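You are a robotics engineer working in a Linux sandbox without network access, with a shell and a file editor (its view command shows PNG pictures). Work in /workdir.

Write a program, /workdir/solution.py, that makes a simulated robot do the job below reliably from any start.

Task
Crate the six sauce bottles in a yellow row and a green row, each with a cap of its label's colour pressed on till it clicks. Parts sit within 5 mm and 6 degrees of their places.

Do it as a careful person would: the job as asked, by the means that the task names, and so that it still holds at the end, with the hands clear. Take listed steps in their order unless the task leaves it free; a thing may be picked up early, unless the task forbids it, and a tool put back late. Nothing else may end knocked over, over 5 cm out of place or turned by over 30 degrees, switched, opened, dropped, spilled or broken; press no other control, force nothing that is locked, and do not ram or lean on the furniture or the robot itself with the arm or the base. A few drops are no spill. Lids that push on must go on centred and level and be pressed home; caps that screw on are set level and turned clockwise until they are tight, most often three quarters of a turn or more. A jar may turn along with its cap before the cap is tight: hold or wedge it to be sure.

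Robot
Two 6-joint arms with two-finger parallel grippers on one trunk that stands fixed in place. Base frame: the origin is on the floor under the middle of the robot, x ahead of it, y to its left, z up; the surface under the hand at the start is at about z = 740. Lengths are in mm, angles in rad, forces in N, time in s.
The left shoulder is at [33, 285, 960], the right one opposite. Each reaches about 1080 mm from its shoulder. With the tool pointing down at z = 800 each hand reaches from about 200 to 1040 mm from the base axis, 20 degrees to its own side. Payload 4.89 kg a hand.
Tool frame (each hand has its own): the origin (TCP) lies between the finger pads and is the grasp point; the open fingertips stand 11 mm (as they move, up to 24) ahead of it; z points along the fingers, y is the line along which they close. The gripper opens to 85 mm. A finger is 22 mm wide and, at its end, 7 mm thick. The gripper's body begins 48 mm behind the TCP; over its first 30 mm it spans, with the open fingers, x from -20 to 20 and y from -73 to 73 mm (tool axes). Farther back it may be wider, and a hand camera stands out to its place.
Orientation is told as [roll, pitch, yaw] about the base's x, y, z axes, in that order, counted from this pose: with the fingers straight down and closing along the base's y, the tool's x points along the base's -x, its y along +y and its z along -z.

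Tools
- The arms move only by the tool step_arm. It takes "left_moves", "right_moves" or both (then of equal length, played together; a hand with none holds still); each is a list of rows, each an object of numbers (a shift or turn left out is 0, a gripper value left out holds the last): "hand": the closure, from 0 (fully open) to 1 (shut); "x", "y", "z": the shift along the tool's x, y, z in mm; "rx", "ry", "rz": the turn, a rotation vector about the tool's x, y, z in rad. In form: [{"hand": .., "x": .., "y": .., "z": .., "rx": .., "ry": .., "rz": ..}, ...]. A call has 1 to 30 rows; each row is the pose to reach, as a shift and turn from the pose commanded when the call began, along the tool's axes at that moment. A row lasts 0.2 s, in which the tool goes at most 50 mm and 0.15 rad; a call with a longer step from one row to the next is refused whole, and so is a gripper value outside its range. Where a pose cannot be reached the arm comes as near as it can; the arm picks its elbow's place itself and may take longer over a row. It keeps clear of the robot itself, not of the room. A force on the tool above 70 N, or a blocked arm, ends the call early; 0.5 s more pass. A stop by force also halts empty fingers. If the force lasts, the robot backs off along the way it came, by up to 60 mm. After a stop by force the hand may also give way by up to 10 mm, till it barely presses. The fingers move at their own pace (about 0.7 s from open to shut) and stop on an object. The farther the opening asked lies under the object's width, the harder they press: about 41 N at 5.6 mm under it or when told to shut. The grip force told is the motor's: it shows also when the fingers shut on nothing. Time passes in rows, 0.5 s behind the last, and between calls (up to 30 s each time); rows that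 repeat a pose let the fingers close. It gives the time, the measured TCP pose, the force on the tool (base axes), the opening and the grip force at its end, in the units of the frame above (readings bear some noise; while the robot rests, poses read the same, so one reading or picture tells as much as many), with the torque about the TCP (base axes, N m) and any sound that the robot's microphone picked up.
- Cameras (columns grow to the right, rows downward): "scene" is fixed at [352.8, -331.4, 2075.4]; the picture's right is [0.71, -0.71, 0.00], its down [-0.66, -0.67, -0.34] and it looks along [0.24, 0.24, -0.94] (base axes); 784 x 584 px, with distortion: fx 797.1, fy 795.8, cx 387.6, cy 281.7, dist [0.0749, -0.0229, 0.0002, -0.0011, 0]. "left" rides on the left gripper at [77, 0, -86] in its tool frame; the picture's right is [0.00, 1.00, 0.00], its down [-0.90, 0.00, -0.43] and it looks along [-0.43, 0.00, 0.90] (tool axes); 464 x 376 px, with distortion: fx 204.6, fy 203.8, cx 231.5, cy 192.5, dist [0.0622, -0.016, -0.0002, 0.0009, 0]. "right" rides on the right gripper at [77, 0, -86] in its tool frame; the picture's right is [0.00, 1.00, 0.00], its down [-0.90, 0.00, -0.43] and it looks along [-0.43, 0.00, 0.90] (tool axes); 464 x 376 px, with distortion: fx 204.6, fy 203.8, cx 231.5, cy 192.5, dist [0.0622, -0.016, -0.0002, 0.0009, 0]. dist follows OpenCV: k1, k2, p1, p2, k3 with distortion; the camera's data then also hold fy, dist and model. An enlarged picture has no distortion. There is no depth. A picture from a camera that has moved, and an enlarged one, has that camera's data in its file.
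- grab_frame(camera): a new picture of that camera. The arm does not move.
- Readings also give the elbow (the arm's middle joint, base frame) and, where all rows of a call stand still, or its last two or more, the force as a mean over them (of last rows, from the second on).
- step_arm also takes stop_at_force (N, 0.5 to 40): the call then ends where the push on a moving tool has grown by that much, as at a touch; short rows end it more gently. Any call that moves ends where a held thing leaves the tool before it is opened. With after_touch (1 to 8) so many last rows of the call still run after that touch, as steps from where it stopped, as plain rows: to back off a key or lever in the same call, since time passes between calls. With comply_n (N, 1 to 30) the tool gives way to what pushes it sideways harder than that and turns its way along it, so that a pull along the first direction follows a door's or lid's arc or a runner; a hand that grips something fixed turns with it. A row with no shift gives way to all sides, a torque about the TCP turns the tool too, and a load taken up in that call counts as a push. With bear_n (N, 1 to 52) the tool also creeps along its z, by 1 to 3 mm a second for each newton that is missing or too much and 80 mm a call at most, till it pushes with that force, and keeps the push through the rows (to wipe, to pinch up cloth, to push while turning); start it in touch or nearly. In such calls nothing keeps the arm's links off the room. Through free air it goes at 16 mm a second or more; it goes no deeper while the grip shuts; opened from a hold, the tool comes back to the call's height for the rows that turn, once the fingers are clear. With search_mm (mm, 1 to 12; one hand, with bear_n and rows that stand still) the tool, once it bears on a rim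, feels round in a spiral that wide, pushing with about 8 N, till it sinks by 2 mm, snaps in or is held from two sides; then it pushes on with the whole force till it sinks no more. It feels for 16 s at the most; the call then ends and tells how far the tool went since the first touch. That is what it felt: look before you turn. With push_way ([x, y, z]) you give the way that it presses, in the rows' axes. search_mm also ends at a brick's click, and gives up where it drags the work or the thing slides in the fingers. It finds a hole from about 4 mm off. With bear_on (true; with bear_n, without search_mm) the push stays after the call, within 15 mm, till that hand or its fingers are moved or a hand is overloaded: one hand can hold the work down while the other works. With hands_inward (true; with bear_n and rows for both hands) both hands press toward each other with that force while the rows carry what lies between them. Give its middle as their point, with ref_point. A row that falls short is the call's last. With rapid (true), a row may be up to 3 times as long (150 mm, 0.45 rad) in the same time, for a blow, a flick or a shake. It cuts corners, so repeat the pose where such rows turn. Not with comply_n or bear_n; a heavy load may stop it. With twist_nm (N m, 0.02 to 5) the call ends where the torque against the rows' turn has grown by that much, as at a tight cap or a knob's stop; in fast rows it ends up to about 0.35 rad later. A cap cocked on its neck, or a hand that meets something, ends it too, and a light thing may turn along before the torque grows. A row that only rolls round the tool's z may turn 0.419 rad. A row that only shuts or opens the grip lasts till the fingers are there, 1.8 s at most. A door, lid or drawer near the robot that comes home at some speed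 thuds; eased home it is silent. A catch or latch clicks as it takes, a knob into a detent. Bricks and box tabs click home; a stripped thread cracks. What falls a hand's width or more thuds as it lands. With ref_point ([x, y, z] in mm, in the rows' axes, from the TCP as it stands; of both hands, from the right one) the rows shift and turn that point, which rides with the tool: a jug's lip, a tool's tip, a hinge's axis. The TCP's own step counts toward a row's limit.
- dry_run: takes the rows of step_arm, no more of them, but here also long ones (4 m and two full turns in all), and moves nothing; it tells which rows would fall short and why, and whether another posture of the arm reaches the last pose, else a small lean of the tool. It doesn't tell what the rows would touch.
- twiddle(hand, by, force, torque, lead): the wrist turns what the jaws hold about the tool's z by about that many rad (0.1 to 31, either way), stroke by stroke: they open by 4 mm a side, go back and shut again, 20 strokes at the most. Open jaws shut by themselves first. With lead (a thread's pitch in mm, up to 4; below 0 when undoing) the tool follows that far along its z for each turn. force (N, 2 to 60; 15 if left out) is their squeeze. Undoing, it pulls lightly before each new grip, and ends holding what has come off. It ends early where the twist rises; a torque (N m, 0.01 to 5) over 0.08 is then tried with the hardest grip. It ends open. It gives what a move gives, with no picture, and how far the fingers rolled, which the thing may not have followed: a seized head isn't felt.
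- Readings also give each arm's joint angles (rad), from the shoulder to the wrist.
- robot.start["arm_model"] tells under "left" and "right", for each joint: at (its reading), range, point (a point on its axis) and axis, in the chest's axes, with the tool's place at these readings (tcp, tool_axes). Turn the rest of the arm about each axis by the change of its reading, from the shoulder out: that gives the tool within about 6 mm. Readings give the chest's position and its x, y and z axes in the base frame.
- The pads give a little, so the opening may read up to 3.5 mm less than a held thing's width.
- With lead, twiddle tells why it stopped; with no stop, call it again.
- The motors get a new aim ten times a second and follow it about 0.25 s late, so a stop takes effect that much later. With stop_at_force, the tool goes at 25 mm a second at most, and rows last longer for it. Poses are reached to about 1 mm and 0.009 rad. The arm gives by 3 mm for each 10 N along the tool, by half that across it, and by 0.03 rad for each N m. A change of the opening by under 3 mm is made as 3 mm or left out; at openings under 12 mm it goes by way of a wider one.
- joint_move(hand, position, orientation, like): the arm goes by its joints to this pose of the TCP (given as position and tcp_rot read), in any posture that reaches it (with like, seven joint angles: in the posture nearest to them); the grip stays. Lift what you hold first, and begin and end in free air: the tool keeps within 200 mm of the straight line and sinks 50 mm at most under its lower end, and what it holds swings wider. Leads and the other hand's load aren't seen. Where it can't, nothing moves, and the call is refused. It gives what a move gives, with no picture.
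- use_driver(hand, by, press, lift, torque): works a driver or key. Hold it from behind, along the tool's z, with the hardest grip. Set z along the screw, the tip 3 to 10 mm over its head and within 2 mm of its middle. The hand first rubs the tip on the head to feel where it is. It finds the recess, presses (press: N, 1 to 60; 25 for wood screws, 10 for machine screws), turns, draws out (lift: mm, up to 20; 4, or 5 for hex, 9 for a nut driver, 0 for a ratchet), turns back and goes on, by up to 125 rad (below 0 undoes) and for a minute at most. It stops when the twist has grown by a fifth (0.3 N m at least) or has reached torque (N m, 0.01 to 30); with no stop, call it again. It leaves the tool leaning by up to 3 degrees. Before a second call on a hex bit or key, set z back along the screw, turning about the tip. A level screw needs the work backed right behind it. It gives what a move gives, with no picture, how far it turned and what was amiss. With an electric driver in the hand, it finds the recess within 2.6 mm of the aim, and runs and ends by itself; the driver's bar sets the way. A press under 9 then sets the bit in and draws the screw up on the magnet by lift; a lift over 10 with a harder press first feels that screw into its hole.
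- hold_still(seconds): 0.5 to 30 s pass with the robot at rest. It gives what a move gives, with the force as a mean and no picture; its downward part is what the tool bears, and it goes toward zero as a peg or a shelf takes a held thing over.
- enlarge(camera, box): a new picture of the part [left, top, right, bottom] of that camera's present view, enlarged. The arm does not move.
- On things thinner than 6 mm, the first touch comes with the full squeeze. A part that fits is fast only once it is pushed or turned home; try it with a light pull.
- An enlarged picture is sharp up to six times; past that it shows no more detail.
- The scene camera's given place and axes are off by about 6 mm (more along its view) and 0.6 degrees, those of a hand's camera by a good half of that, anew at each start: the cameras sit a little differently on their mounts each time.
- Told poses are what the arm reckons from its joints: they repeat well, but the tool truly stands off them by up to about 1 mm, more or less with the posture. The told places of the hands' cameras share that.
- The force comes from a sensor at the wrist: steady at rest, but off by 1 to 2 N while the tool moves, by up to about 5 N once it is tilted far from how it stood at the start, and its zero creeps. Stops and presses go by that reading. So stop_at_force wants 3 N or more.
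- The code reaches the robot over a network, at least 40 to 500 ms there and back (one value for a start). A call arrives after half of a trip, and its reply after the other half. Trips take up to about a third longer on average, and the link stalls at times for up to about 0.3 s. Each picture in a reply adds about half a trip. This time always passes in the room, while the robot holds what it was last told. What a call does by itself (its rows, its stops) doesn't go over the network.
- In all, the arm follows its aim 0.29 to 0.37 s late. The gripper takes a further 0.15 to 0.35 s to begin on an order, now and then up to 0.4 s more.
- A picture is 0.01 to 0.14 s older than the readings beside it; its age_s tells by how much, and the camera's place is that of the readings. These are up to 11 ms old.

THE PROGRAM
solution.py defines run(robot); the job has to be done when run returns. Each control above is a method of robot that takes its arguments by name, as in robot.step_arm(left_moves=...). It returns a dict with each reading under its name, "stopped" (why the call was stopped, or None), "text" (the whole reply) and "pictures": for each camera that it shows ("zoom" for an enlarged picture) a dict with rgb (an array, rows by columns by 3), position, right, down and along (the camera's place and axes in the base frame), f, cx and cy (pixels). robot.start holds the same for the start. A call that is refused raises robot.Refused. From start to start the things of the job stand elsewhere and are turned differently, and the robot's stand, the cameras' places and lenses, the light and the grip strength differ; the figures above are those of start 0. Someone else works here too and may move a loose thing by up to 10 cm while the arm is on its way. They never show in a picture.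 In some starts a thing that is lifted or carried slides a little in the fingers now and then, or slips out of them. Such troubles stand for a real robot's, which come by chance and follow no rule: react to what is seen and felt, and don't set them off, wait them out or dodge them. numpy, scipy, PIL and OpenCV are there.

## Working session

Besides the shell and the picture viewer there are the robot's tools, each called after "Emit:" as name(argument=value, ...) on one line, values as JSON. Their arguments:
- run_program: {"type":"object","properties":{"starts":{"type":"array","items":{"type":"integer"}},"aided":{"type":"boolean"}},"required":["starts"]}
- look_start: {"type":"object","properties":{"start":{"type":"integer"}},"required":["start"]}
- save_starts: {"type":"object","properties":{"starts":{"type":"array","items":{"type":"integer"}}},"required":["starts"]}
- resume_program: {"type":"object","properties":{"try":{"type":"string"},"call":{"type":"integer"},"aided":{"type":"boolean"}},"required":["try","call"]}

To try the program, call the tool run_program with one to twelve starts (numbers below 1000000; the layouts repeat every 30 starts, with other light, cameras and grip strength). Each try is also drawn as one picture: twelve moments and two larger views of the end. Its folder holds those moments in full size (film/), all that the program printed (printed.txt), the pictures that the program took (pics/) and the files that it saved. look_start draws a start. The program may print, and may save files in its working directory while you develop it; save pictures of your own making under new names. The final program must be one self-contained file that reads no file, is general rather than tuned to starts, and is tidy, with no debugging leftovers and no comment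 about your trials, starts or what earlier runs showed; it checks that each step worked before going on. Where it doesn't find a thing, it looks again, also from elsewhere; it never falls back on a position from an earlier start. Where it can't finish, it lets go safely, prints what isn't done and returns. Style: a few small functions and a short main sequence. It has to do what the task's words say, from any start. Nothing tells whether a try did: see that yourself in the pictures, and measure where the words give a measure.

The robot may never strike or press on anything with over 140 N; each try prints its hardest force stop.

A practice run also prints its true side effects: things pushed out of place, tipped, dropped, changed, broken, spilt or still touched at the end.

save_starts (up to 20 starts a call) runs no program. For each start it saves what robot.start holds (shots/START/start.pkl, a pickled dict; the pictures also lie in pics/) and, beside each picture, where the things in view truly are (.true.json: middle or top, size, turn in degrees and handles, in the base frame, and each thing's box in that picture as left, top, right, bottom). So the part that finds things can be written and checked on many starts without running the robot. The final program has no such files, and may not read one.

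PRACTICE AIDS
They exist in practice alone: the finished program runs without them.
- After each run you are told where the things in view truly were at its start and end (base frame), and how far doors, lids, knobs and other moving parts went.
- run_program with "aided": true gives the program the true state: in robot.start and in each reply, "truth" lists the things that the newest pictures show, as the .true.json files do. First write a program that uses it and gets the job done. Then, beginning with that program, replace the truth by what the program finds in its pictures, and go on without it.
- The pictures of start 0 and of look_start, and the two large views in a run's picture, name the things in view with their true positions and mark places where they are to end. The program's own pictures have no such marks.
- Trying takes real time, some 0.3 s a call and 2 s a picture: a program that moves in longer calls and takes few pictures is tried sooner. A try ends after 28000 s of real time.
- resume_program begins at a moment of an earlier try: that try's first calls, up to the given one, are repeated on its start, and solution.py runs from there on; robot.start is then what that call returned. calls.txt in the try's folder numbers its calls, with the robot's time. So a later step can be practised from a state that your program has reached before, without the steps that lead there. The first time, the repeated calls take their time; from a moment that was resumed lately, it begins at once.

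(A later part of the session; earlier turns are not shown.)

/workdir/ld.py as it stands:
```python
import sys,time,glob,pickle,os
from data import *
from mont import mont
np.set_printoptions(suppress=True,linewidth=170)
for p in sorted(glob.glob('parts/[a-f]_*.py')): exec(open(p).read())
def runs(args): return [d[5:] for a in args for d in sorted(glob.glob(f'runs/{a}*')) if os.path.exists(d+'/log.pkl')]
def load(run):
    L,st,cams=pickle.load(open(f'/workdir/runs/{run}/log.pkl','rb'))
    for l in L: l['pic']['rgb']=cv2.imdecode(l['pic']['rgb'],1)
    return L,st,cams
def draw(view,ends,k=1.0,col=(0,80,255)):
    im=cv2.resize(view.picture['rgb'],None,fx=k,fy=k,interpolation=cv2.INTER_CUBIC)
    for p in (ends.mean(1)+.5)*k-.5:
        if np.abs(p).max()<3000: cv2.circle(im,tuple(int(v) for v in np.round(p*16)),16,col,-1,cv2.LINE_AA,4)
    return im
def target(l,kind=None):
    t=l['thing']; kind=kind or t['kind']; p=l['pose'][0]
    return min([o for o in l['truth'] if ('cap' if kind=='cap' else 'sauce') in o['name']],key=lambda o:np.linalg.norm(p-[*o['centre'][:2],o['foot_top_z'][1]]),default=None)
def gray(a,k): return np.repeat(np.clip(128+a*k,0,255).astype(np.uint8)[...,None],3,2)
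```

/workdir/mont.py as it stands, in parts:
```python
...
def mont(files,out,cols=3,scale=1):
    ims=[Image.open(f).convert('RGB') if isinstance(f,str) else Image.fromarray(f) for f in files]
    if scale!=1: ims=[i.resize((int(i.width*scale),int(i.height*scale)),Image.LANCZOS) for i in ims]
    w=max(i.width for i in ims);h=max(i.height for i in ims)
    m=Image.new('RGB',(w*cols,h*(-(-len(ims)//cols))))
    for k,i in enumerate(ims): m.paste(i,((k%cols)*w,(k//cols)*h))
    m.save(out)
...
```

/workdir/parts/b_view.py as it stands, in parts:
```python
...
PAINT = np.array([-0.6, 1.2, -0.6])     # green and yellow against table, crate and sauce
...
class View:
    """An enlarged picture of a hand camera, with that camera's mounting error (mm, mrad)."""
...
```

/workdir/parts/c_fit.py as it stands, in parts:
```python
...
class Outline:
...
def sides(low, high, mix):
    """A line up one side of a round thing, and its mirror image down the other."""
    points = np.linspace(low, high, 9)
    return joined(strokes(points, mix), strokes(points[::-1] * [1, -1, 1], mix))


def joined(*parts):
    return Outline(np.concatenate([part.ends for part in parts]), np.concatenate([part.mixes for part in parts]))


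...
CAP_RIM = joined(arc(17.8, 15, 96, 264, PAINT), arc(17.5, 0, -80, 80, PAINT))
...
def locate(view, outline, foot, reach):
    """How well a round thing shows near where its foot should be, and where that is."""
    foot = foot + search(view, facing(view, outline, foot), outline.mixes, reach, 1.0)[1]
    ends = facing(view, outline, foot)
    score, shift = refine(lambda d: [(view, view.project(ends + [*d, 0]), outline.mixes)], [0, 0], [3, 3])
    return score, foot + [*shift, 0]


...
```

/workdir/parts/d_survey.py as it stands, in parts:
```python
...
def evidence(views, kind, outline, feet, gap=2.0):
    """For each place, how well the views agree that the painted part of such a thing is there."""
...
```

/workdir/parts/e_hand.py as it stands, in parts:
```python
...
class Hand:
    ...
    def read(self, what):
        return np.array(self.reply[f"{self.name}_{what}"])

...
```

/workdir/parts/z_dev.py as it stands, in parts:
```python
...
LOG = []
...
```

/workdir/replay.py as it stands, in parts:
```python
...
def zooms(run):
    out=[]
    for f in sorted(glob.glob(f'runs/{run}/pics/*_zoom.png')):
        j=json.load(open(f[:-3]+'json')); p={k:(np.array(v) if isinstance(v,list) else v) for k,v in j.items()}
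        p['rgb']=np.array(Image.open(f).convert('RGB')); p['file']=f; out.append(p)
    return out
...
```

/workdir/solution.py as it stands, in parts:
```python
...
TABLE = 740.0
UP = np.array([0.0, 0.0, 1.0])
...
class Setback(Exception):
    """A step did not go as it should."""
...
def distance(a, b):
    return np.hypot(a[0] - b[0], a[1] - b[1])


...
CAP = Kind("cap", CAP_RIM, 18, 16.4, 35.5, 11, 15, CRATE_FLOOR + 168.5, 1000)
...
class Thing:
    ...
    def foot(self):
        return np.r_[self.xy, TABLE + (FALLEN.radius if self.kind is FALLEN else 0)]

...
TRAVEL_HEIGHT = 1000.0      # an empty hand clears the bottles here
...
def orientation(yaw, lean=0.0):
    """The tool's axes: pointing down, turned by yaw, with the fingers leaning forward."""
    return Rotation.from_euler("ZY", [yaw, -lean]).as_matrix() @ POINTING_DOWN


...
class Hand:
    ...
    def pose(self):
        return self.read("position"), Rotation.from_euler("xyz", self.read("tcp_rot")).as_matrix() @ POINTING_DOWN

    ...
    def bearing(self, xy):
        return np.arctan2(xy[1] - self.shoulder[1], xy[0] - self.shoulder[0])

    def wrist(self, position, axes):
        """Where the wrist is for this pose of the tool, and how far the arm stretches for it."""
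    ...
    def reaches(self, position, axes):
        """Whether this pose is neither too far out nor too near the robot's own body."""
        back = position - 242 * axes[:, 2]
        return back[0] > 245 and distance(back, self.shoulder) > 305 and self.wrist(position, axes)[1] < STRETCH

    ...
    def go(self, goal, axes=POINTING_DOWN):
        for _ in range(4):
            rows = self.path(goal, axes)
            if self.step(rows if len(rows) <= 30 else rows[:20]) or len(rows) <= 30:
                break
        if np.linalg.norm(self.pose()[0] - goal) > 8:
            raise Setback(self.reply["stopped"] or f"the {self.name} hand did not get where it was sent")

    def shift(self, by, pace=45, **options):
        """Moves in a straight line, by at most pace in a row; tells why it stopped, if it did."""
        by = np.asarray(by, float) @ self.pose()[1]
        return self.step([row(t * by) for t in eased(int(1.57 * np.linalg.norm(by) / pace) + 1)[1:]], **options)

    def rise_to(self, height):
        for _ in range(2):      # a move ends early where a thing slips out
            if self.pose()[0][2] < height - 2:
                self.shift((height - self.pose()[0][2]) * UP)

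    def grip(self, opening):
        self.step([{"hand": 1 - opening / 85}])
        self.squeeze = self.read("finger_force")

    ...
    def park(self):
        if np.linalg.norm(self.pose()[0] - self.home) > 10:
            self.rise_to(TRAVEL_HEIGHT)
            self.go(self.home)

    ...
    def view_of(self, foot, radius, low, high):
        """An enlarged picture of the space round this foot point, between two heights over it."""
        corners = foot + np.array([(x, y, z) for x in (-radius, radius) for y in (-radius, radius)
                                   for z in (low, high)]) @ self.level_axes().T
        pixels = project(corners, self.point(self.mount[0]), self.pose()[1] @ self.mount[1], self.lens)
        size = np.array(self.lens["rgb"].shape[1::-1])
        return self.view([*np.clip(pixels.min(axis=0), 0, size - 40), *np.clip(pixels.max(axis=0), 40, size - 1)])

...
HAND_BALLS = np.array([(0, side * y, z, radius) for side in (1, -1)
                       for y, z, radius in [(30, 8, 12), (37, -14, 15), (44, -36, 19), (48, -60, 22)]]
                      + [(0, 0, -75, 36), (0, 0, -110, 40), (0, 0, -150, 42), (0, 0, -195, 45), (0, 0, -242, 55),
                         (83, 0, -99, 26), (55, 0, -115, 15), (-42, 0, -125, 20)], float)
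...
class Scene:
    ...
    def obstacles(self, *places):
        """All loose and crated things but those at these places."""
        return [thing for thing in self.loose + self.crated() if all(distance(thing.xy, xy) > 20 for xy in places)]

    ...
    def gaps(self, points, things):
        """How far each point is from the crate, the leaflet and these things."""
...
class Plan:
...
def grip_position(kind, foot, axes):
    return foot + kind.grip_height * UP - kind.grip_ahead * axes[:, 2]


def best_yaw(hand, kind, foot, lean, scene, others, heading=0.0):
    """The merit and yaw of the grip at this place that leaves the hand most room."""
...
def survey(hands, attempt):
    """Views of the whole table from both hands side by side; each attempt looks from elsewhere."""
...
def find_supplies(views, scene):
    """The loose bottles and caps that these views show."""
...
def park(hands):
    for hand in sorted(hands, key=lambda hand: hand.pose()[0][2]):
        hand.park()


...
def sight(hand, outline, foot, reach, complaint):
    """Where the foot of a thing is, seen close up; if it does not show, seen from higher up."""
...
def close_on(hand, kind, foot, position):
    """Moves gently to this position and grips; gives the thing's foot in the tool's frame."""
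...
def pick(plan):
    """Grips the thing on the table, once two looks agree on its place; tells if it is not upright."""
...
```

View /workdir/v/edge1.png

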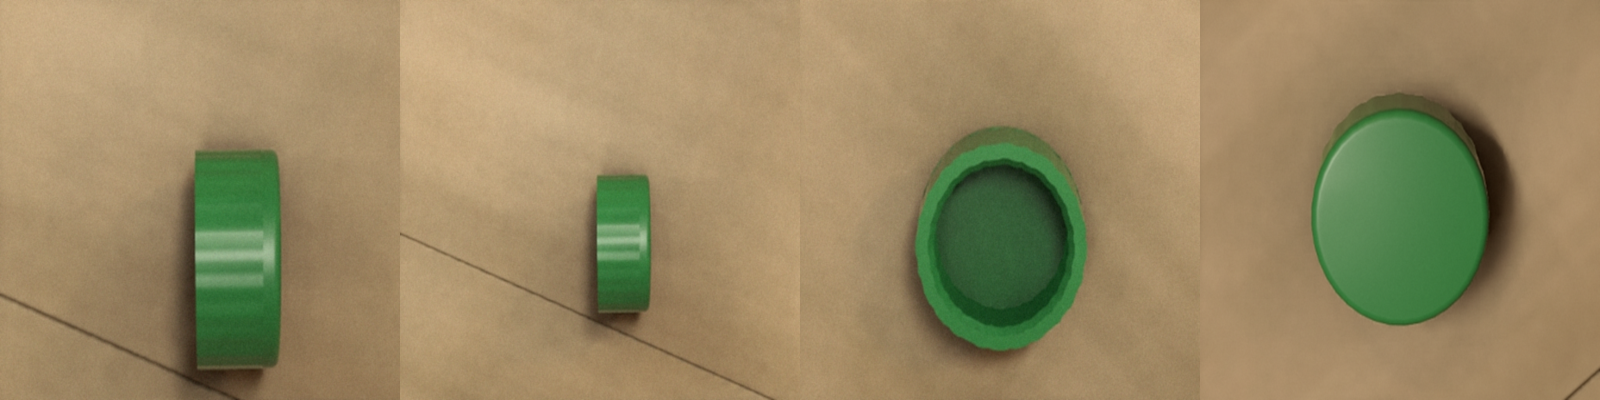

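```bash
cd /workdir && cat > parts/y_edge.py <<'EOF'


# ======== development: stand caps on their edges
RNG = np.random.default_rng()
def stand_up(hands, scene, thing):
    up, down = 0.8, -0.66
    for hand in sorted(hands, key=lambda h: -h.side * thing.xy[1]):
        if hand.side * thing.xy[1] < -200: continue
        a = best_yaw(hand, CAP, thing.foot(), up, scene, scene.obstacles(thing.xy))
        if a[0] < 0: continue
        for _ in range(300):
            spot = np.array([RNG.uniform(380, 760), hand.side * RNG.uniform(-50, 420), TABLE])
            yaw = hand.bearing(spot) + RNG.uniform(-1.8, 1.8)
            axes = orientation(yaw, down); pos = grip_position(CAP, spot, axes)
            balls = np.vstack([pos + HAND_BALLS[:, :3] @ axes.T, hand.wrist(pos, axes)[0]])
            if (abs(yaw) < 2.4 and hand.reaches(np.r_[pos[:2], 1000], axes) and scene.gaps(spot[None], scene.obstacles(thing.xy))[0] > 55
                    and (scene.gaps(balls, scene.obstacles(thing.xy)) - np.r_[HAND_BALLS[:, 3], 60]).min() > 15): break
        else: continue
        hands[hand is hands[0]].park()
        plan = Plan(0, hand, thing, spot, up, a[1], yaw)
        CAP.grip_height = 14
        try:
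            pick(plan, *([scene] if pick.__code__.co_argcount > 1 else []))
            hand.rise_to(1020)
            hand.go(np.r_[pos[:2], 1020], axes)
            hand.shift((pos[2] + 35 - 1020) * UP)
            hand.shift(-45 * UP, pace=5, stop_at_force=4)
            hand.grip(50); hand.shift(60 * UP); hand.rise_to(TRAVEL_HEIGHT)
            thing.xy = spot[:2]; print('TIP edge', thing.colour, spot.round(), round(yaw, 2))
        except Setback as s:
            print('TIP failed', s); hand.grip(50); hand.rise_to(TRAVEL_HEIGHT)
        CAP.grip_height = 11
        return
    print('TIP none')
def rescue_caps(hands, scene):
    for thing in [t for t in scene.loose if t.kind is CAP]:
        stand_up(hands, scene, thing)
    for attempt in range(3):
        park(hands); print('TIP survey', len(LOG)); views = survey(hands, attempt); find_supplies(views, scene)
    for thing in [t for t in scene.loose if t.kind is CAP]:
        T = [t for l in LOG[-16:] for t in l['truth'] if 'cap' in t['name']]
        t = min(T, key=lambda t: distance(t['centre'], thing.xy)); thing.xy = np.array(t['centre'][:2])
        hand = hands[int(thing.xy[1] < 0)]; hands[hand is hands[0]].park()
        for twist in (0, 0.8):
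            axes = orientation(hand.bearing(thing.xy) + twist, 0.0)
            try: hand.go(np.r_[thing.xy, TRAVEL_HEIGHT], axes)
            except Setback: continue
            hand.view_of(thing.foot(), 45, 0, 36); print('TIP look', len(LOG) - 1, t['centre'], t['tilt'], t['yaw'])
    pickle.dump(LOG, open('views.pkl', 'wb'))
def fill_crate(hands, scene):
    raise Setback('end of practice')
EOF
cat parts/[a-f]_*.py parts/y_edge.py parts/z_dev.py > solution.py && python -c "import solution" && echo ok
```

```text
ok
```

Emit:
run_program(starts=[5,11,22], aided=true)

```text
start 5: the program ran to its end; ended at 223 s after 177 calls; force stops 0; side effects: none; picture: runs/033_start5/film.png
truly, at the start (base frame, mm): bottle crate middle [732.0, -2.0, 781.0], turned 107.0 degrees; yellow label sauce bottle middle [645.0, 209.0, 830.0], turned -117.0 degrees; yellow label sauce bottle middle [665.0, -365.0, 830.0], turned -38.0 degrees; yellow label sauce bottle middle [748.0, 264.0, 830.0], turned 20.0 degrees; green label sauce bottle middle [565.0, -32.0, 830.0], turned 177.0 degrees; green label sauce bottle middle [647.0, 418.0, 830.0], turned 118.0 degrees; green label sauce bottle middle [526.0, -164.0, 830.0], turned -48.0 degrees; yellow bottle cap middle [460.0, 20.0, 748.0], turned -74.0 degrees; yellow bottle cap middle [618.0, 293.0, 748.0], turned -111.0 degrees; yellow bottle cap middle [690.0, -278.0, 748.0], turned -104.0 degrees; green bottle cap middle [518.0, 105.0, 748.0], turned -171.0 degrees; green bottle cap middle [526.0, -327.0, 748.0], turned -96.0 degrees; green bottle cap middle [427.0, 195.0, 748.0], turned 9.0 degrees
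truly, at the end (base frame, mm): bottle crate middle [732.0, -2.0, 781.0], turned 107.0 degrees; yellow label sauce bottle middle [645.0, 209.0, 830.0], turned -117.0 degrees; yellow label sauce bottle middle [665.0, -365.0, 830.0], turned -38.0 degrees; yellow label sauce bottle middle [748.0, 264.0, 830.0], turned 20.0 degrees; green label sauce bottle middle [565.0, -32.0, 830.0], turned 177.0 degrees; green label sauce bottle middle [647.0, 418.0, 830.0], turned 118.0 degrees; green label sauce bottle middle [526.0, -164.0, 830.0], turned -48.0 degrees; yellow bottle cap middle [460.0, 20.0, 748.0], turned -74.0 degrees; yellow bottle cap middle [618.0, 293.0, 748.0], turned -111.0 degrees; yellow bottle cap middle [690.0, -278.0, 748.0], turned -104.0 degrees; green bottle cap middle [518.0, 105.0, 748.0], turned -171.0 degrees; green bottle cap middle [526.0, -327.0, 748.0], turned -96.0 degrees; green bottle cap middle [427.0, 195.0, 748.0], turned 9.0 degrees

start 11: the program ran to its end; ended at 217 s after 175 calls; force stops 0; side effects: none; picture: runs/033_start11/film.png
truly, at the start (base frame, mm): bottle crate middle [752.0, 9.0, 781.0], turned 12.0 degrees; yellow label sauce bottle middle [570.0, 414.0, 830.0], turned 51.0 degrees; yellow label sauce bottle middle [730.0, -139.0, 830.0], turned -174.0 degrees; yellow label sauce bottle middle [615.0, 302.0, 830.0], turned -171.0 degrees; green label sauce bottle middle [552.0, 24.0, 830.0], turned -88.0 degrees; green label sauce bottle middle [469.0, 296.0, 830.0], turned 19.0 degrees; green label sauce bottle middle [547.0, -88.0, 830.0], turned -42.0 degrees; yellow bottle cap middle [701.0, 399.0, 748.0], turned 140.0 degrees; yellow bottle cap middle [782.0, 198.0,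 748.0], turned 72.0 degrees; yellow bottle cap middle [865.0, -166.0, 748.0], turned -4.0 degrees; green bottle cap middle [798.0, 305.0, 748.0], turned -111.0 degrees; green bottle cap middle [714.0, 199.0, 748.0], turned -140.0 degrees; green bottle cap middle [566.0, 149.0, 748.0], turned 21.0 degrees
truly, at the end (base frame, mm): bottle crate middle [752.0, 9.0, 781.0], turned 12.0 degrees; yellow label sauce bottle middle [570.0, 414.0, 830.0], turned 51.0 degrees; yellow label sauce bottle middle [730.0, -139.0, 830.0], turned -174.0 degrees; yellow label sauce bottle middle [615.0, 302.0, 830.0], turned -171.0 degrees; green label sauce bottle middle [552.0, 24.0, 830.0], turned -88.0 degrees; green label sauce bottle middle [469.0, 296.0, 830.0], turned 19.0 degrees; green label sauce bottle middle [547.0, -88.0, 830.0], turned -42.0 degrees; yellow bottle cap middle [701.0, 399.0, 748.0], turned 140.0 degrees; yellow bottle cap middle [782.0, 198.0, 748.0], turned 72.0 degrees; yellow bottle cap middle [865.0, -166.0, 748.0], turned -4.0 degrees; green bottle cap middle [798.0, 305.0, 748.0], turned -111.0 degrees; green bottle cap middle [714.0, 199.0, 748.0], turned -140.0 degrees; green bottle cap middle [566.0, 149.0, 748.0], turned 21.0 degrees

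start 22: the program ran to its end; ended at 288 s after 176 calls; force stops 0; side effects: none; picture: runs/033_start22/film.png
truly, at the start (base frame, mm): bottle crate middle [594.0, 24.0, 781.0], turned 5.0 degrees; yellow label sauce bottle middle [576.0, 202.0, 830.0], turned -37.0 degrees; yellow label sauce bottle middle [598.0, -131.0, 830.0], turned -71.0 degrees; yellow label sauce bottle middle [672.0, 260.0, 830.0], turned -173.0 degrees; green label sauce bottle middle [833.0, -219.0, 830.0], turned 16.0 degrees; green label sauce bottle middle [760.0, 395.0, 830.0], turned 178.0 degrees; green label sauce bottle middle [600.0, -311.0, 830.0], turned 72.0 degrees; yellow bottle cap middle [466.0, 221.0, 748.0], turned -50.0 degrees; yellow bottle cap middle [687.0, -119.0, 748.0], turned -60.0 degrees; yellow bottle cap middle [533.0, 323.0, 748.0], turned -14.0 degrees; green bottle cap middle [362.0, 46.0, 748.0], turned -170.0 degrees; green bottle cap middle [410.0, 347.0, 748.0], turned -82.0 degrees; green bottle cap middle [748.0, -237.0, 748.0], turned -66.0 degrees; leaflet middle [875.0, 111.0, 873.0], turned -88.0 degrees
truly, at the end (base frame, mm): bottle crate middle [594.0, 24.0, 781.0], turned 5.0 degrees; yellow label sauce bottle middle [576.0, 202.0, 830.0], turned -37.0 degrees; yellow label sauce bottle middle [598.0, -131.0, 830.0], turned -71.0 degrees; yellow label sauce bottle middle [672.0, 260.0, 830.0], turned -173.0 degrees; green label sauce bottle middle [833.0, -219.0, 830.0], turned 16.0 degrees; green label sauce bottle middle [760.0, 395.0, 830.0], turned 178.0 degrees; green label sauce bottle middle [600.0, -311.0, 830.0], turned 72.0 degrees; yellow bottle cap middle [466.0, 221.0, 748.0], turned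 -50.0 degrees; yellow bottle cap middle [687.0, -119.0, 748.0], turned -60.0 degrees; yellow bottle cap middle [533.0, 323.0, 748.0], turned -14.0 degrees; green bottle cap middle [362.0, 46.0, 748.0], turned -170.0 degrees; green bottle cap middle [410.0, 347.0, 748.0], turned -82.0 degrees; green bottle cap middle [424.0, -367.0, 757.0], turned 19.0 degrees
```

```bash
cd /workdir && grep -h "TIP\|Error\|Trace" runs/033_*/printed.txt | cut -c1-120 | grep -v look; grep -n -B12 "TIP edge" runs/033_start22/printed.txt | cut -c1-220
```

```text
TIP failed it is not where it was
TIP failed it is not where it was
TIP failed it is not where it was
TIP failed it is not where it was
TIP failed it is not where it was
TIP failed it is not where it was
TIP survey 36
TIP survey 52
TIP survey 68
TIP none
TIP failed it is not where it was
TIP failed it is not where it was
TIP edge green [ 415. -363.  740.] 1.87
TIP failed it is not where it was
TIP failed it is not where it was
TIP survey 34
TIP survey 50
TIP survey 66
TIP failed it is not where it was
TIP failed it is not where it was
TIP failed it is not where it was
TIP failed it is not where it was
TIP failed it is not where it was
TIP failed it is not where it was
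TIP survey 36
TIP survey 52
TIP survey 68
42-   locate HOLLOW #28 0.20 [ 746.8 -234.7  740. ] true [748.0, -237.0, 748.0] [740.0, 756.0] tilt 0 err [-1.2  2.3]
43-    pick r 100.1 [ 748.  -247.6  809.4] [-0.004 -0.799  1.567] F [ 0.  -0.1  0. ] o 50.0 0.0   
44-   locate #29 0.76 [ 748.3 -236.8  740. ] true [748.0, -237.0, 748.0] [740.0, 756.0] tilt 0 err [0.3 0.2]
45-    close_on r 103.5 [ 748.2 -247.4  765.3] [-0.004 -0.799  1.567] F [ 0.   0.  -0.3] o 50.0 0.1   
46-    close_on r 105.3 [ 748.2 -247.4  765.3] [-0.004 -0.799  1.567] F [-0.1  0.1  0. ] o 35.1 42.4   
47-    stand_up r 108.1 [ 748.9 -247.2 1020.1] [-0.002 -0.799  1.567] F [-0.3  0.3 -0.8] o 35.1 43.1   
48-    stand_up r 113.1 [ 412.8 -354.  1020.3] [0.    0.661 1.866] F [-0.7  0.3 -0.2] o 35.1 42.6   
49-    stand_up r 115.7 [ 411.9 -354.5  797.9] [0.    0.661 1.866] F [-0.2  0.1  0.3] o 35.1 42.8   
50-    stand_up r 118.7 [ 412.5 -354.6  770.8] [0.    0.661 1.866] F [-0.2 -0.1  0.8] o 35.1 43.3  stopped in row 11 (right hand): the force on the tool changed by as much as was asked; the commanded pose now lies on the
51-    stand_up r 120.3 [ 412.4 -354.6  770.8] [0.    0.661 1.866] F [-0.2  0.1  0.7] o 50.4 0.1   
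52-    stand_up r 121.9 [ 412.1 -354.4  830.6] [-0.002  0.661  1.866] F [-0.4  0.1 -0.5] o 50.4 0.0   
53-    stand_up r 124.2 [ 412.5 -355.  1000.1] [0.    0.661 1.866] F [-0.8 -0.1 -0.3] o 50.4 0.1   
54:TIP edge green [ 415. -363.  740.] 1.87
```

```bash
cd /workdir && sed -n 20,34p runs/033_start5/printed.txt | cut -c1-200; python - <<'EOF'
exec(open('replay.py').read())
Z=zooms('033_start5')
mont([Z[i]['rgb'] for i in range(24,32)],'v/edge2.png',4,0.7)
EOF
grep -h "PLAN.*cap" runs/0{12,13,14,15,16,17,19,22}*/printed.txt | grep -o "lean [-0-9.]*" | sort | uniq -c
```

```text
    pick r 54.4 [ 710.7  -57.3 1000.2] [-0.363 -0.138  0.29 ] F [ 0.8 -0.3  0.1] o 85.2 0.1   
    pick r 60.8 [ 694.8 -268.8  999.7] [ 0.    -0.801 -2.133] F [-1.6  0.   0.1] o 85.2 0.1   
    pick r 62.4 [ 694.8 -268.8  999.7] [ 0.    -0.803 -2.133] F [-1.4  0.   0.1] o 49.9 0.2   
   locate #24 0.37 [ 690.8 -277.4  740. ] true [690.0, -278.0, 748.0] [740.0, 756.0] tilt 0 err [0.8 0.6]
    sight r 63.6 [ 694.4 -268.6 1019.8] [ 0.    -0.801 -2.133] F [-1.7 -0.1 -0.4] o 50.5 0.1   
   locate #25 0.00 [ 693.6 -285.4  740. ] true [690.0, -278.0, 748.0] [740.0, 756.0] tilt 0 err [ 3.6 -7.4]
    sight r 64.7 [ 694.4 -268.9 1039.6] [ 0.002 -0.801 -2.133] F [-1.7  0.6 -0.4] o 50.5 0.0   
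TIP failed it is not where it was
    stand_up r 65.7 [ 694.4 -269.  1039.4] [ 0.    -0.803 -2.133] F [-1.5  0.4 -0.5] o 50.5 0.0   
    park r 71.7 [ 398.9 -399.2 1149. ] [ 0.003 -0.003 -0.002] F [ 0.4 -0.3 -0.1] o 49.9 0.0   
    pick l 75.3 [ 506.1  104.8 1000. ] [ 0.    -0.798 -0.079] F [-2.2 -0.4  0.6] o 85.2 0.0   
    pick l 76.8 [ 505.9  104.3 1000. ] [ 0.    -0.798 -0.079] F [-1.7 -0.6  0.5] o 50.5 0.2   
   locate #26 0.41 [518.5 104.9 740. ] true [518.0, 105.0, 748.0] [740.0, 756.0] tilt 0 err [ 0.5 -0.1]
    sight l 78.0 [ 505.8  104.3 1020. ] [ 0.    -0.798 -0.079] F [-1.1 -0.4  0.5] o 50.5 0.0   
   locate #27 0.07 [518.5 104.9 740. ] true [518.0, 105.0, 748.0] [740.0, 756.0] tilt 0 err [ 0.5 -0.1]
    386 lean 0.00
     37 lean 0.07
     41 lean 0.14
      4 lean 0.21
     22 lean 0.28
```

View /workdir/v/edge2.png

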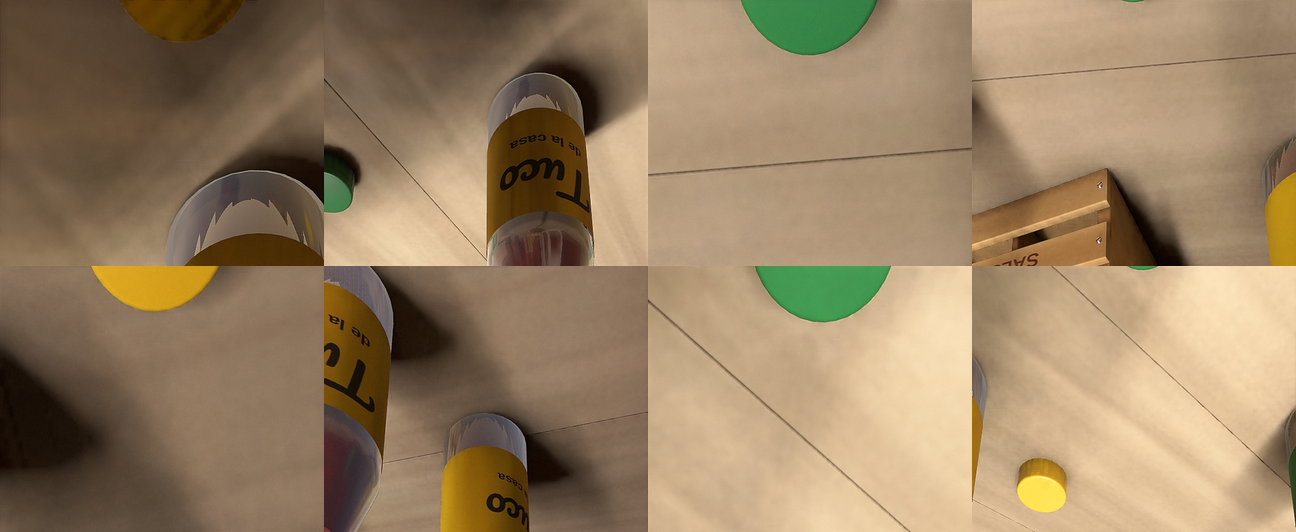

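```bash
cd /workdir && python - <<'EOF'
t=open('parts/y_edge.py').read()
t=t.replace("""            pick(plan, *([scene] if pick.__code__.co_argcount > 1 else []))
""","""            hand.go(np.r_[thing.xy, TRAVEL_HEIGHT], orientation(a[1])); hand.grip(50)
            foot, _ = sight(hand, CAP.outline, thing.foot(), 10, 'gone')
            at = grip_position(CAP, foot, orientation(a[1], up))
            hand.go(np.r_[at[:2], TRAVEL_HEIGHT], orientation(a[1], up)); hand.shift(at + 30 * UP - hand.pose()[0])
            close_on(hand, CAP, foot, at)
""")
open('parts/y_edge.py','w').write(t)
EOF
cat parts/[a-f]_*.py parts/y_edge.py parts/z_dev.py > solution.py && python -c "import solution" && echo ok
```

```text
ok
```

Emit:
run_program(starts=[5,9,22,27], aided=true)

```text
start 5: the program ran to its end; ended at 355 s after 214 calls; force stops 0; side effects: none; picture: runs/034_start5/film.png
truly, at the start (base frame, mm): bottle crate middle [732.0, -2.0, 781.0], turned 107.0 degrees; yellow label sauce bottle middle [645.0, 209.0, 830.0], turned -117.0 degrees; yellow label sauce bottle middle [665.0, -365.0, 830.0], turned -38.0 degrees; yellow label sauce bottle middle [748.0, 264.0, 830.0], turned 20.0 degrees; green label sauce bottle middle [565.0, -32.0, 830.0], turned 177.0 degrees; green label sauce bottle middle [647.0, 418.0, 830.0], turned 118.0 degrees; green label sauce bottle middle [526.0, -164.0, 830.0], turned -48.0 degrees; yellow bottle cap middle [460.0, 20.0, 748.0], turned -74.0 degrees; yellow bottle cap middle [618.0, 293.0, 748.0], turned -111.0 degrees; yellow bottle cap middle [690.0, -278.0, 748.0], turned -104.0 degrees; green bottle cap middle [518.0, 105.0, 748.0], turned -171.0 degrees; green bottle cap middle [526.0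, -327.0, 748.0], turned -96.0 degrees; green bottle cap middle [427.0, 195.0, 748.0], turned 9.0 degrees
truly, at the end (base frame, mm): bottle crate middle [732.0, -2.0, 781.0], turned 107.0 degrees; yellow label sauce bottle middle [645.0, 209.0, 830.0], turned -117.0 degrees; yellow label sauce bottle middle [665.0, -365.0, 830.0], turned -38.0 degrees; yellow label sauce bottle middle [748.0, 264.0, 830.0], turned 20.0 degrees; green label sauce bottle middle [565.0, -32.0, 830.0], turned 177.0 degrees; green label sauce bottle middle [647.0, 418.0, 830.0], turned 118.0 degrees; green label sauce bottle middle [526.0, -164.0, 830.0], turned -48.0 degrees; yellow bottle cap middle [489.0, 248.0, 748.0], turned 154.0 degrees; yellow bottle cap middle [379.0, 284.0, 758.0], turned -177.0 degrees; yellow bottle cap middle [744.0, -407.0, 758.0], turned -172.0 degrees; green bottle cap middle [471.0, 347.0, 758.0], turned 173.0 degrees; green bottle cap middle [517.0, -254.0, 748.0], turned -95.0 degrees; green bottle cap middle [481.0, 124.0, 758.0], turned -97.0 degrees

start 9: the program ran to its end; ended at 343 s after 192 calls; force stops 0; side effects: none; picture: runs/034_start9/film.png
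truly, at the start (base frame, mm): bottle crate middle [669.0, 19.0, 781.0], turned -87.0 degrees; yellow label sauce bottle middle [522.0, 202.0, 830.0], turned 124.0 degrees; yellow label sauce bottle middle [707.0, -242.0, 830.0], turned 160.0 degrees; yellow label sauce bottle middle [798.0, 102.0, 830.0], turned -80.0 degrees; green label sauce bottle middle [621.0, -217.0, 830.0], turned -103.0 degrees; green label sauce bottle middle [631.0, 275.0, 830.0], turned -4.0 degrees; green label sauce bottle middle [805.0, -216.0, 830.0], turned -93.0 degrees; yellow bottle cap middle [776.0, 190.0, 748.0], turned 82.0 degrees; yellow bottle cap middle [675.0, 202.0, 748.0], turned -145.0 degrees; yellow bottle cap middle [739.0, -163.0, 748.0], turned -86.0 degrees; green bottle cap middle [531.0, 309.0, 748.0], turned 6.0 degrees; green bottle cap middle [489.0, -7.0, 748.0], turned 83.0 degrees; green bottle cap middle [538.0, 123.0, 748.0], turned 112.0 degrees
truly, at the end (base frame, mm): bottle crate middle [669.0, 19.0, 781.0], turned -87.0 degrees; yellow label sauce bottle middle [522.0, 202.0, 830.0], turned 124.0 degrees; yellow label sauce bottle middle [707.0, -242.0, 830.0], turned 160.0 degrees; yellow label sauce bottle middle [798.0, 102.0, 830.0], turned -80.0 degrees; green label sauce bottle middle [621.0, -217.0, 830.0], turned -103.0 degrees; green label sauce bottle middle [631.0, 275.0, 830.0], turned -4.0 degrees; green label sauce bottle middle [805.0, -216.0, 830.0], turned -93.0 degrees; yellow bottle cap middle [498.0, 103.0, 758.0], turned -21.0 degrees; yellow bottle cap middle [675.0, 202.0, 748.0], turned -145.0 degrees; yellow bottle cap middle [739.0, -163.0, 748.0], turned -86.0 degrees; green bottle cap middle [575.0, 402.0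, 758.0], turned 82.0 degrees; green bottle cap middle [424.0, -76.0, 758.0], turned -165.0 degrees; green bottle cap middle [727.0, 350.0, 758.0], turned 163.0 degrees

start 22: the program ran to its end; ended at 396 s after 205 calls; force stops 0; side effects: none; picture: runs/034_start22/film.png
truly, at the start (base frame, mm): bottle crate middle [594.0, 24.0, 781.0], turned 5.0 degrees; yellow label sauce bottle middle [576.0, 202.0, 830.0], turned -37.0 degrees; yellow label sauce bottle middle [598.0, -131.0, 830.0], turned -71.0 degrees; yellow label sauce bottle middle [672.0, 260.0, 830.0], turned -173.0 degrees; green label sauce bottle middle [833.0, -219.0, 830.0], turned 16.0 degrees; green label sauce bottle middle [760.0, 395.0, 830.0], turned 178.0 degrees; green label sauce bottle middle [600.0, -311.0, 830.0], turned 72.0 degrees; yellow bottle cap middle [466.0, 221.0, 748.0], turned -50.0 degrees; yellow bottle cap middle [687.0, -119.0, 748.0], turned -60.0 degrees; yellow bottle cap middle [533.0, 323.0, 748.0], turned -14.0 degrees; green bottle cap middle [362.0, 46.0, 748.0], turned -170.0 degrees; green bottle cap middle [410.0, 347.0, 748.0], turned -82.0 degrees; green bottle cap middle [748.0, -237.0, 748.0], turned -66.0 degrees; leaflet middle [875.0, 111.0, 873.0], turned -88.0 degrees
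truly, at the end (base frame, mm): bottle crate middle [594.0, 24.0, 781.0], turned 5.0 degrees; yellow label sauce bottle middle [576.0, 202.0, 830.0], turned -37.0 degrees; yellow label sauce bottle middle [598.0, -131.0, 830.0], turned -71.0 degrees; yellow label sauce bottle middle [672.0, 260.0, 830.0], turned -173.0 degrees; green label sauce bottle middle [833.0, -219.0, 830.0], turned 16.0 degrees; green label sauce bottle middle [760.0, 395.0, 830.0], turned 178.0 degrees; green label sauce bottle middle [600.0, -311.0, 830.0], turned 72.0 degrees; yellow bottle cap middle [519.0, 284.0, 758.0], turned -42.0 degrees; yellow bottle cap middle [687.0, -119.0, 748.0], turned -60.0 degrees; yellow bottle cap middle [520.0, 410.0, 758.0], turned -8.0 degrees; green bottle cap middle [410.0, 413.0, 758.0], turned -32.0 degrees; green bottle cap middle [414.0, 299.0, 758.0], turned -66.0 degrees; green bottle cap middle [749.0, -358.0, 757.0], turned -156.0 degrees; leaflet middle [875.0, 111.0, 873.0], turned -88.0 degrees

start 27: the program ran to its end; ended at 326 s after 201 calls; force stops 0; side effects: none; picture: runs/034_start27/film.png
truly, at the start (base frame, mm): bottle crate middle [653.0, 56.0, 781.0], turned 156.0 degrees; yellow label sauce bottle middle [382.0, 214.0, 830.0], turned 43.0 degrees; yellow label sauce bottle middle [762.0, -304.0, 830.0], turned 148.0 degrees; yellow label sauce bottle middle [585.0, 276.0, 830.0], turned -41.0 degrees; green label sauce bottle middle [533.0, -177.0, 830.0], turned -76.0 degrees; green label sauce bottle middle [438.0, 333.0, 830.0], turned -172.0 degrees; green label sauce bottle middle [387.0, -121.0, 830.0], turned -137.0 degrees; yellow bottle cap middle [632.0, 420.0, 748.0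], turned -44.0 degrees; yellow bottle cap middle [395.0, 72.0, 748.0], turned -100.0 degrees; yellow bottle cap middle [651.0, -129.0, 748.0], turned -66.0 degrees; green bottle cap middle [479.0, -44.0, 748.0], turned -12.0 degrees; green bottle cap middle [478.0, -286.0, 748.0], turned 81.0 degrees; green bottle cap middle [759.0, -104.0, 748.0], turned 139.0 degrees; leaflet middle [908.0, -19.0, 873.0], turned -88.0 degrees
truly, at the end (base frame, mm): bottle crate middle [653.0, 56.0, 781.0], turned 156.0 degrees; yellow label sauce bottle middle [382.0, 214.0, 830.0], turned 43.0 degrees; yellow label sauce bottle middle [762.0, -304.0, 830.0], turned 148.0 degrees; yellow label sauce bottle middle [585.0, 276.0, 830.0], turned -41.0 degrees; green label sauce bottle middle [533.0, -177.0, 830.0], turned -76.0 degrees; green label sauce bottle middle [438.0, 333.0, 830.0], turned -172.0 degrees; green label sauce bottle middle [387.0, -121.0, 830.0], turned -137.0 degrees; yellow bottle cap middle [731.0, 367.0, 758.0], turned -21.0 degrees; yellow bottle cap middle [528.0, 413.0, 758.0], turned 9.0 degrees; yellow bottle cap middle [404.0, -425.0, 758.0], turned 172.0 degrees; green bottle cap middle [681.0, -196.0, 758.0], turned -99.0 degrees; green bottle cap middle [698.0, -399.0, 758.0], turned -4.0 degrees; green bottle cap middle [759.0, -104.0, 748.0], turned 139.0 degrees
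```

```bash
cd /workdir && cat > ev_edge.py <<'EOF'
exec(open('replay.py').read())
import re
SIDE = joined(CAP_RIM, sides((0, 17.8, 1), (0, 17.8, 15), PAINT))
def tilted(h): return Outline(SIDE.ends - 8 * UP, SIDE.mixes, Rotation.from_euler("ZY", [h, np.pi / 2]).as_matrix())
def data(run):
    L=pickle.load(open(f'runs/{run}/views.pkl','rb')); Z=zooms(run); P=open(f'runs/{run}/printed.txt').read()
    err={h:[l for l in L if l['hand']==h][-1]['error'] for h in('left','right')}
    V=[View(z,err[l['hand']]) for z,l in zip(Z,L)]
    S=[int(m) for m in re.findall(r'TIP survey (\d+)',P)]
    caps={}
    for l in L[S[0]:S[0]+48]:
        for t in l['truth']:
            if 'cap' in t['name']: caps[(round(t['centre'][0]/15),round(t['centre'][1]/15),t['name'])]=t
    caps=list(caps.values()); caps=[t for i,t in enumerate(caps) if all(distance(t['centre'],u['centre'])>10 for u in caps[:i])]
    looks=[(int(m[0]),np.array(eval(m[1])),int(m[2]),float(m[3])) for m in re.findall(r'TIP look (\d+) (\[.*?\]) (\d+) (\S+)',P)]
    return V,S,caps,looks,P
if __name__=='__main__':
  for run in ['034_start5','034_start9','034_start22','034_start27']:
    V,S,caps,looks,P=data(run); print(run)
    around=np.mgrid[-16:17:2,-16:17:2,0:1].reshape(3,-1).T
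    found=[eval(m) for m in re.findall(r'find_supplies \(.*?, (\[.*\])\)',P)][1:]
    for t in caps:
        foot=np.r_[t['centre'][:2],TABLE]; out=[]
        for s,f in zip(S,found):
            e=evidence(V[s:s+16],CAP,CAP_RIM,foot+around)
            n=min([x for x in f if x[0][1]=='c'],key=lambda x:distance(x[1:],foot),default=('--',0,0))
            e2=max(evidence(V[s:s+16],CAP,tilted(h),foot+18*UP+around[(abs(around)<5).all(1)]).max() for h in np.radians(np.arange(0,180,15)))
            out.append('%.2f d%2.0f %s edge %.2f'%(e.max(),np.linalg.norm(around[e.argmax()]),n[0] if distance(n[1:],foot)<25 else 'MISS',e2))
        print('  ',t['name'][:6],t['centre'],t['tilt'],t['yaw'],' | '.join(out))
    for i,c,tilt,yaw in looks:
        foot=np.r_[c[:2],TABLE]; t0=time.time()
        flat=locate(V[i],CAP_RIM,foot,10)[0]
        r=[(*locate(V[i],tilted(h),foot+18*UP+[4,-5,0],12),h) for h in np.radians(np.arange(0,180,15))]
        s,p,h=max(r,key=lambda x:x[0])
        print('     look',i,tilt,yaw,'flat %.2f edge %.2f'%(flat,s),(p-c)[:2].round(1),round(np.degrees(h)),'%.1fs'%(time.time()-t0))
EOF
python ev_edge.py 2>&1 | cut -c1-200
```

```text
034_start5
   yellow [489.0, 248.0, 748.0] 180 154.0 0.89 d 2 yc edge 0.52 | 0.94 d 2 yc edge 0.59 | 0.85 d 2 yc edge 0.38
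   yellow [379.0, 284.0, 758.0] 90 -177.0 0.61 d 6 yc edge 0.51 | 0.69 d 6 yc edge 0.47 | 0.53 d 4 yc edge 0.46
   yellow [744.0, -407.0, 758.0] 90 -172.0 0.67 d 6 yc edge 0.78 | 0.65 d 6 yc edge 0.81 | 0.63 d 4 yc edge 0.75
   green  [471.0, 347.0, 758.0] 90 173.0 0.72 d 6 gc edge 0.45 | 0.78 d 6 gc edge 0.48 | 0.66 d 6 gc edge 0.53
   green  [517.0, -254.0, 748.0] 0 -95.0 0.86 d 3 gc edge 0.67 | 0.92 d 2 gc edge 0.68 | 0.67 d 3 gc edge 0.48
   green  [481.0, 124.0, 758.0] 90 -97.0 0.43 d 6 gc edge 0.85 | 0.58 d 4 gc edge 0.91 | 0.40 d 6 MISS edge 0.90
     look 78 90 -172.0 flat 0.37 edge 0.67 [0.4 0.6] 105 0.2s
     look 79 90 -172.0 flat 0.40 edge 0.41 [-8.7 -8.8] 15 0.2s
     look 80 90 173.0 flat 0.38 edge 0.68 [-0.5  0.4] 90 0.2s
     look 81 90 173.0 flat 0.48 edge 0.38 [-1.3 -4.6] 90 0.2s
     look 82 90 -177.0 flat 0.42 edge 0.82 [-0.2  0.1] 90 0.2s
     look 83 90 -177.0 flat 0.41 edge 0.56 [-0.2 -0.8] 90 0.2s
     look 84 0 -95.0 flat 0.98 edge 0.43 [-2.3  0.9] 165 0.2s
     look 85 0 -95.0 flat 0.95 edge 0.40 [-0.1 -1.2] 165 0.2s
     look 86 180 154.0 flat 0.91 edge 0.53 [-0.2  0.9] 165 0.2s
     look 87 180 154.0 flat 0.99 edge 0.52 [-2.  -0.1] 135 0.2s
     look 88 90 -97.0 flat 0.44 edge 0.56 [ 0.6 -0.2] 165 0.2s
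     look 89 90 -97.0 flat 0.40 edge 0.62 [ 0.4 -0.2] 165 0.2s
034_start9
   yellow [498.0, 103.0, 758.0] 90 -21.0 0.57 d 6 yc edge 0.51 | 0.62 d 7 yc edge 0.50 | 0.48 d 4 yc edge 0.59
   yellow [675.0, 202.0, 748.0] 0 -145.0 0.87 d 0 yc edge 0.63 | 0.86 d 4 yc edge 0.83 | 0.90 d 0 yc edge 0.57
   yellow [739.0, -163.0, 748.0] 0 -86.0 0.76 d 4 yc edge 0.78 | 0.85 d 3 yc edge 0.82 | 0.87 d 2 yc edge 0.70
   green  [575.0, 402.0, 758.0] 90 82.0 0.52 d 7 gc edge 0.71 | 0.70 d 8 gc edge 0.91 | 0.51 d 7 gc edge 0.86
   green  [424.0, -76.0, 758.0] 90 -165.0 0.54 d 4 gc edge 0.70 | 0.52 d 3 gc edge 0.65 | 0.52 d 4 gc edge 0.69
   green  [727.0, 350.0, 758.0] 90 163.0 0.78 d 7 gc edge 0.63 | 0.75 d 8 gc edge 0.72 | 0.78 d 7 gc edge 0.49
     look 76 90 163.0 flat 0.35 edge 0.58 [ 2.1 -0. ] 75 0.2s
     look 77 90 163.0 flat 0.46 edge 0.37 [ 4.4 -5.9] 150 0.2s
     look 78 90 -21.0 flat 0.45 edge 0.77 [ 1.8 -0.2] 75 0.2s
     look 79 90 -21.0 flat 0.48 edge 0.45 [ 1.4 -0.5] 75 0.2s
     look 80 90 -165.0 flat 0.43 edge 0.50 [ 0.1 -0.2] 105 0.2s
     look 81 90 -165.0 flat 0.40 edge 0.50 [-0.2 -0.2] 105 0.2s
     look 82 0 -145.0 flat 0.95 edge 0.39 [-0.8  0.8] 90 0.2s
     look 83 0 -145.0 flat 0.99 edge 0.47 [-0.4 -0.7] 135 0.2s
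     look 84 0 -86.0 flat 0.97 edge 0.44 [-1. -1.] 135 0.2s
     look 85 0 -86.0 flat 0.92 edge 0.37 [-1.3 -1.8] 150 0.2s
     look 86 90 82.0 flat 0.36 edge 0.65 [2.1 0.3] 165 0.2s
     look 87 90 82.0 flat 0.44 edge 0.62 [2.5 0.4] 165 0.2s
034_start22
   yellow [519.0, 284.0, 758.0] 90 -42.0 0.70 d 4 yc edge 0.50 | 0.72 d 6 yc edge 0.61 | 0.63 d 4 yc edge 0.57
   yellow [687.0, -119.0, 748.0] 0 -60.0 0.93 d 2 yc edge 0.67 | 0.79 d 2 yc edge 0.63 | 0.94 d 2 yc edge 0.62
   yellow [520.0, 410.0, 758.0] 90 -8.0 0.68 d 6 yc edge 0.41 | 0.80 d 7 yc edge 0.59 | 0.71 d 6 yc edge 0.43
   green  [410.0, 413.0, 758.0] 90 -32.0 0.63 d 8 gc edge 0.53 | 0.68 d 8 gc edge 0.40 | 0.55 d 8 gc edge 0.55
   green  [414.0, 299.0, 758.0] 90 -66.0 0.50 d 6 gc edge 0.79 | 0.60 d 4 gc edge 0.55 | 0.50 d 6 gc edge 0.84
   green  [749.0, -358.0, 757.0] 88 -156.0 0.73 d 6 gc edge 0.89 | 0.77 d 7 gc edge 0.89 | 0.78 d 6 gc edge 0.92
     look 77 0 -60.0 flat 0.97 edge 0.43 [-2.1 -0.9] 150 0.2s
     look 78 0 -60.0 flat 0.91 edge 0.38 [-1.1 -1.9] 165 0.2s
     look 79 90 -8.0 flat 0.42 edge 0.58 [1.3 3. ] 90 0.2s
     look 80 90 -8.0 flat 0.47 edge 0.35 [-0.1  1.3] 105 0.2s
     look 81 90 -66.0 flat 0.47 edge 0.37 [-3.2 -1.1] 30 0.2s
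     look 82 90 -66.0 flat 0.29 edge 0.37 [ 9.7 -3.1] 120 0.2s
     look 83 88 -156.0 flat 0.38 edge 0.89 [-0.4  0.9] 120 0.2s
     look 84 88 -156.0 flat 0.42 edge 0.48 [-0.9  1.1] 120 0.2s
     look 85 90 -32.0 flat 0.43 edge 0.44 [0.5 1.4] 60 0.2s
     look 86 90 -32.0 flat 0.38 edge 0.38 [0.1 1.2] 60 0.2s
     look 87 90 -42.0 flat 0.43 edge 0.44 [-1.4 -1.1] 45 0.2s
     look 88 90 -42.0 flat 0.43 edge 0.34 [11.1  0.5] 135 0.2s
034_start27
   yellow [731.0, 367.0, 758.0] 90 -21.0 0.83 d 4 yc edge 0.64 | 0.80 d 7 yc edge 0.68 | 0.83 d 4 yc edge 0.52
   yellow [528.0, 413.0, 758.0] 90 9.0 0.69 d 6 yc edge 0.47 | 0.78 d 6 yc edge 0.59 | 0.69 d 4 yc edge 0.48
   yellow [404.0, -425.0, 758.0] 90 172.0 0.52 d10 yc edge 0.76 | 0.54 d10 yc edge 0.77 | 0.47 d12 yc edge 0.67
   green  [681.0, -196.0, 758.0] 90 -99.0 0.68 d 7 gc edge 0.93 | 0.77 d 8 gc edge 0.91 | 0.58 d 8 gc edge 0.90
   green  [698.0, -399.0, 758.0] 90 -4.0 0.71 d12 gc edge 0.92 | 0.65 d12 gc edge 0.88 | 0.68 d 9 gc edge 0.87
   green  [759.0, -104.0, 748.0] 0 139.0 0.84 d 4 gc edge 0.79 | 0.87 d 0 gc edge 0.85 | 0.89 d 3 gc edge 0.76
     look 77 90 172.0 flat 0.38 edge 0.52 [0.9 2.2] 90 0.2s
     look 78 90 172.0 flat 0.41 edge 0.36 [-7.8 -6.7] 0 0.2s
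     look 79 90 -99.0 flat 0.43 edge 0.80 [ 0.7 -0.9] 165 0.2s
     look 80 90 -99.0 flat 0.43 edge 0.66 [ 1.4 -0.8] 165 0.2s
     look 81 90 -4.0 flat 0.37 edge 0.65 [1.1 0.1] 90 0.2s
     look 82 90 -4.0 flat 0.42 edge 0.47 [ 0.6 -0.8] 90 0.2s
     look 83 0 139.0 flat 0.99 edge 0.44 [-1.6 -1.2] 135 0.2s
     look 84 0 139.0 flat 0.97 edge 0.37 [ 0.3 -2.6] 150 0.2s
     look 85 90 9.0 flat 0.37 edge 0.67 [0.  0.3] 105 0.2s
     look 86 90 9.0 flat 0.48 edge 0.41 [ 0.5 -3.8] 105 0.2s
     look 87 90 -21.0 flat 0.43 edge 0.54 [-0.5 -1.5] 75 0.2s
     look 88 90 -21.0 flat 0.42 edge 0.38 [8.5 4.5] 165 0.2s
```

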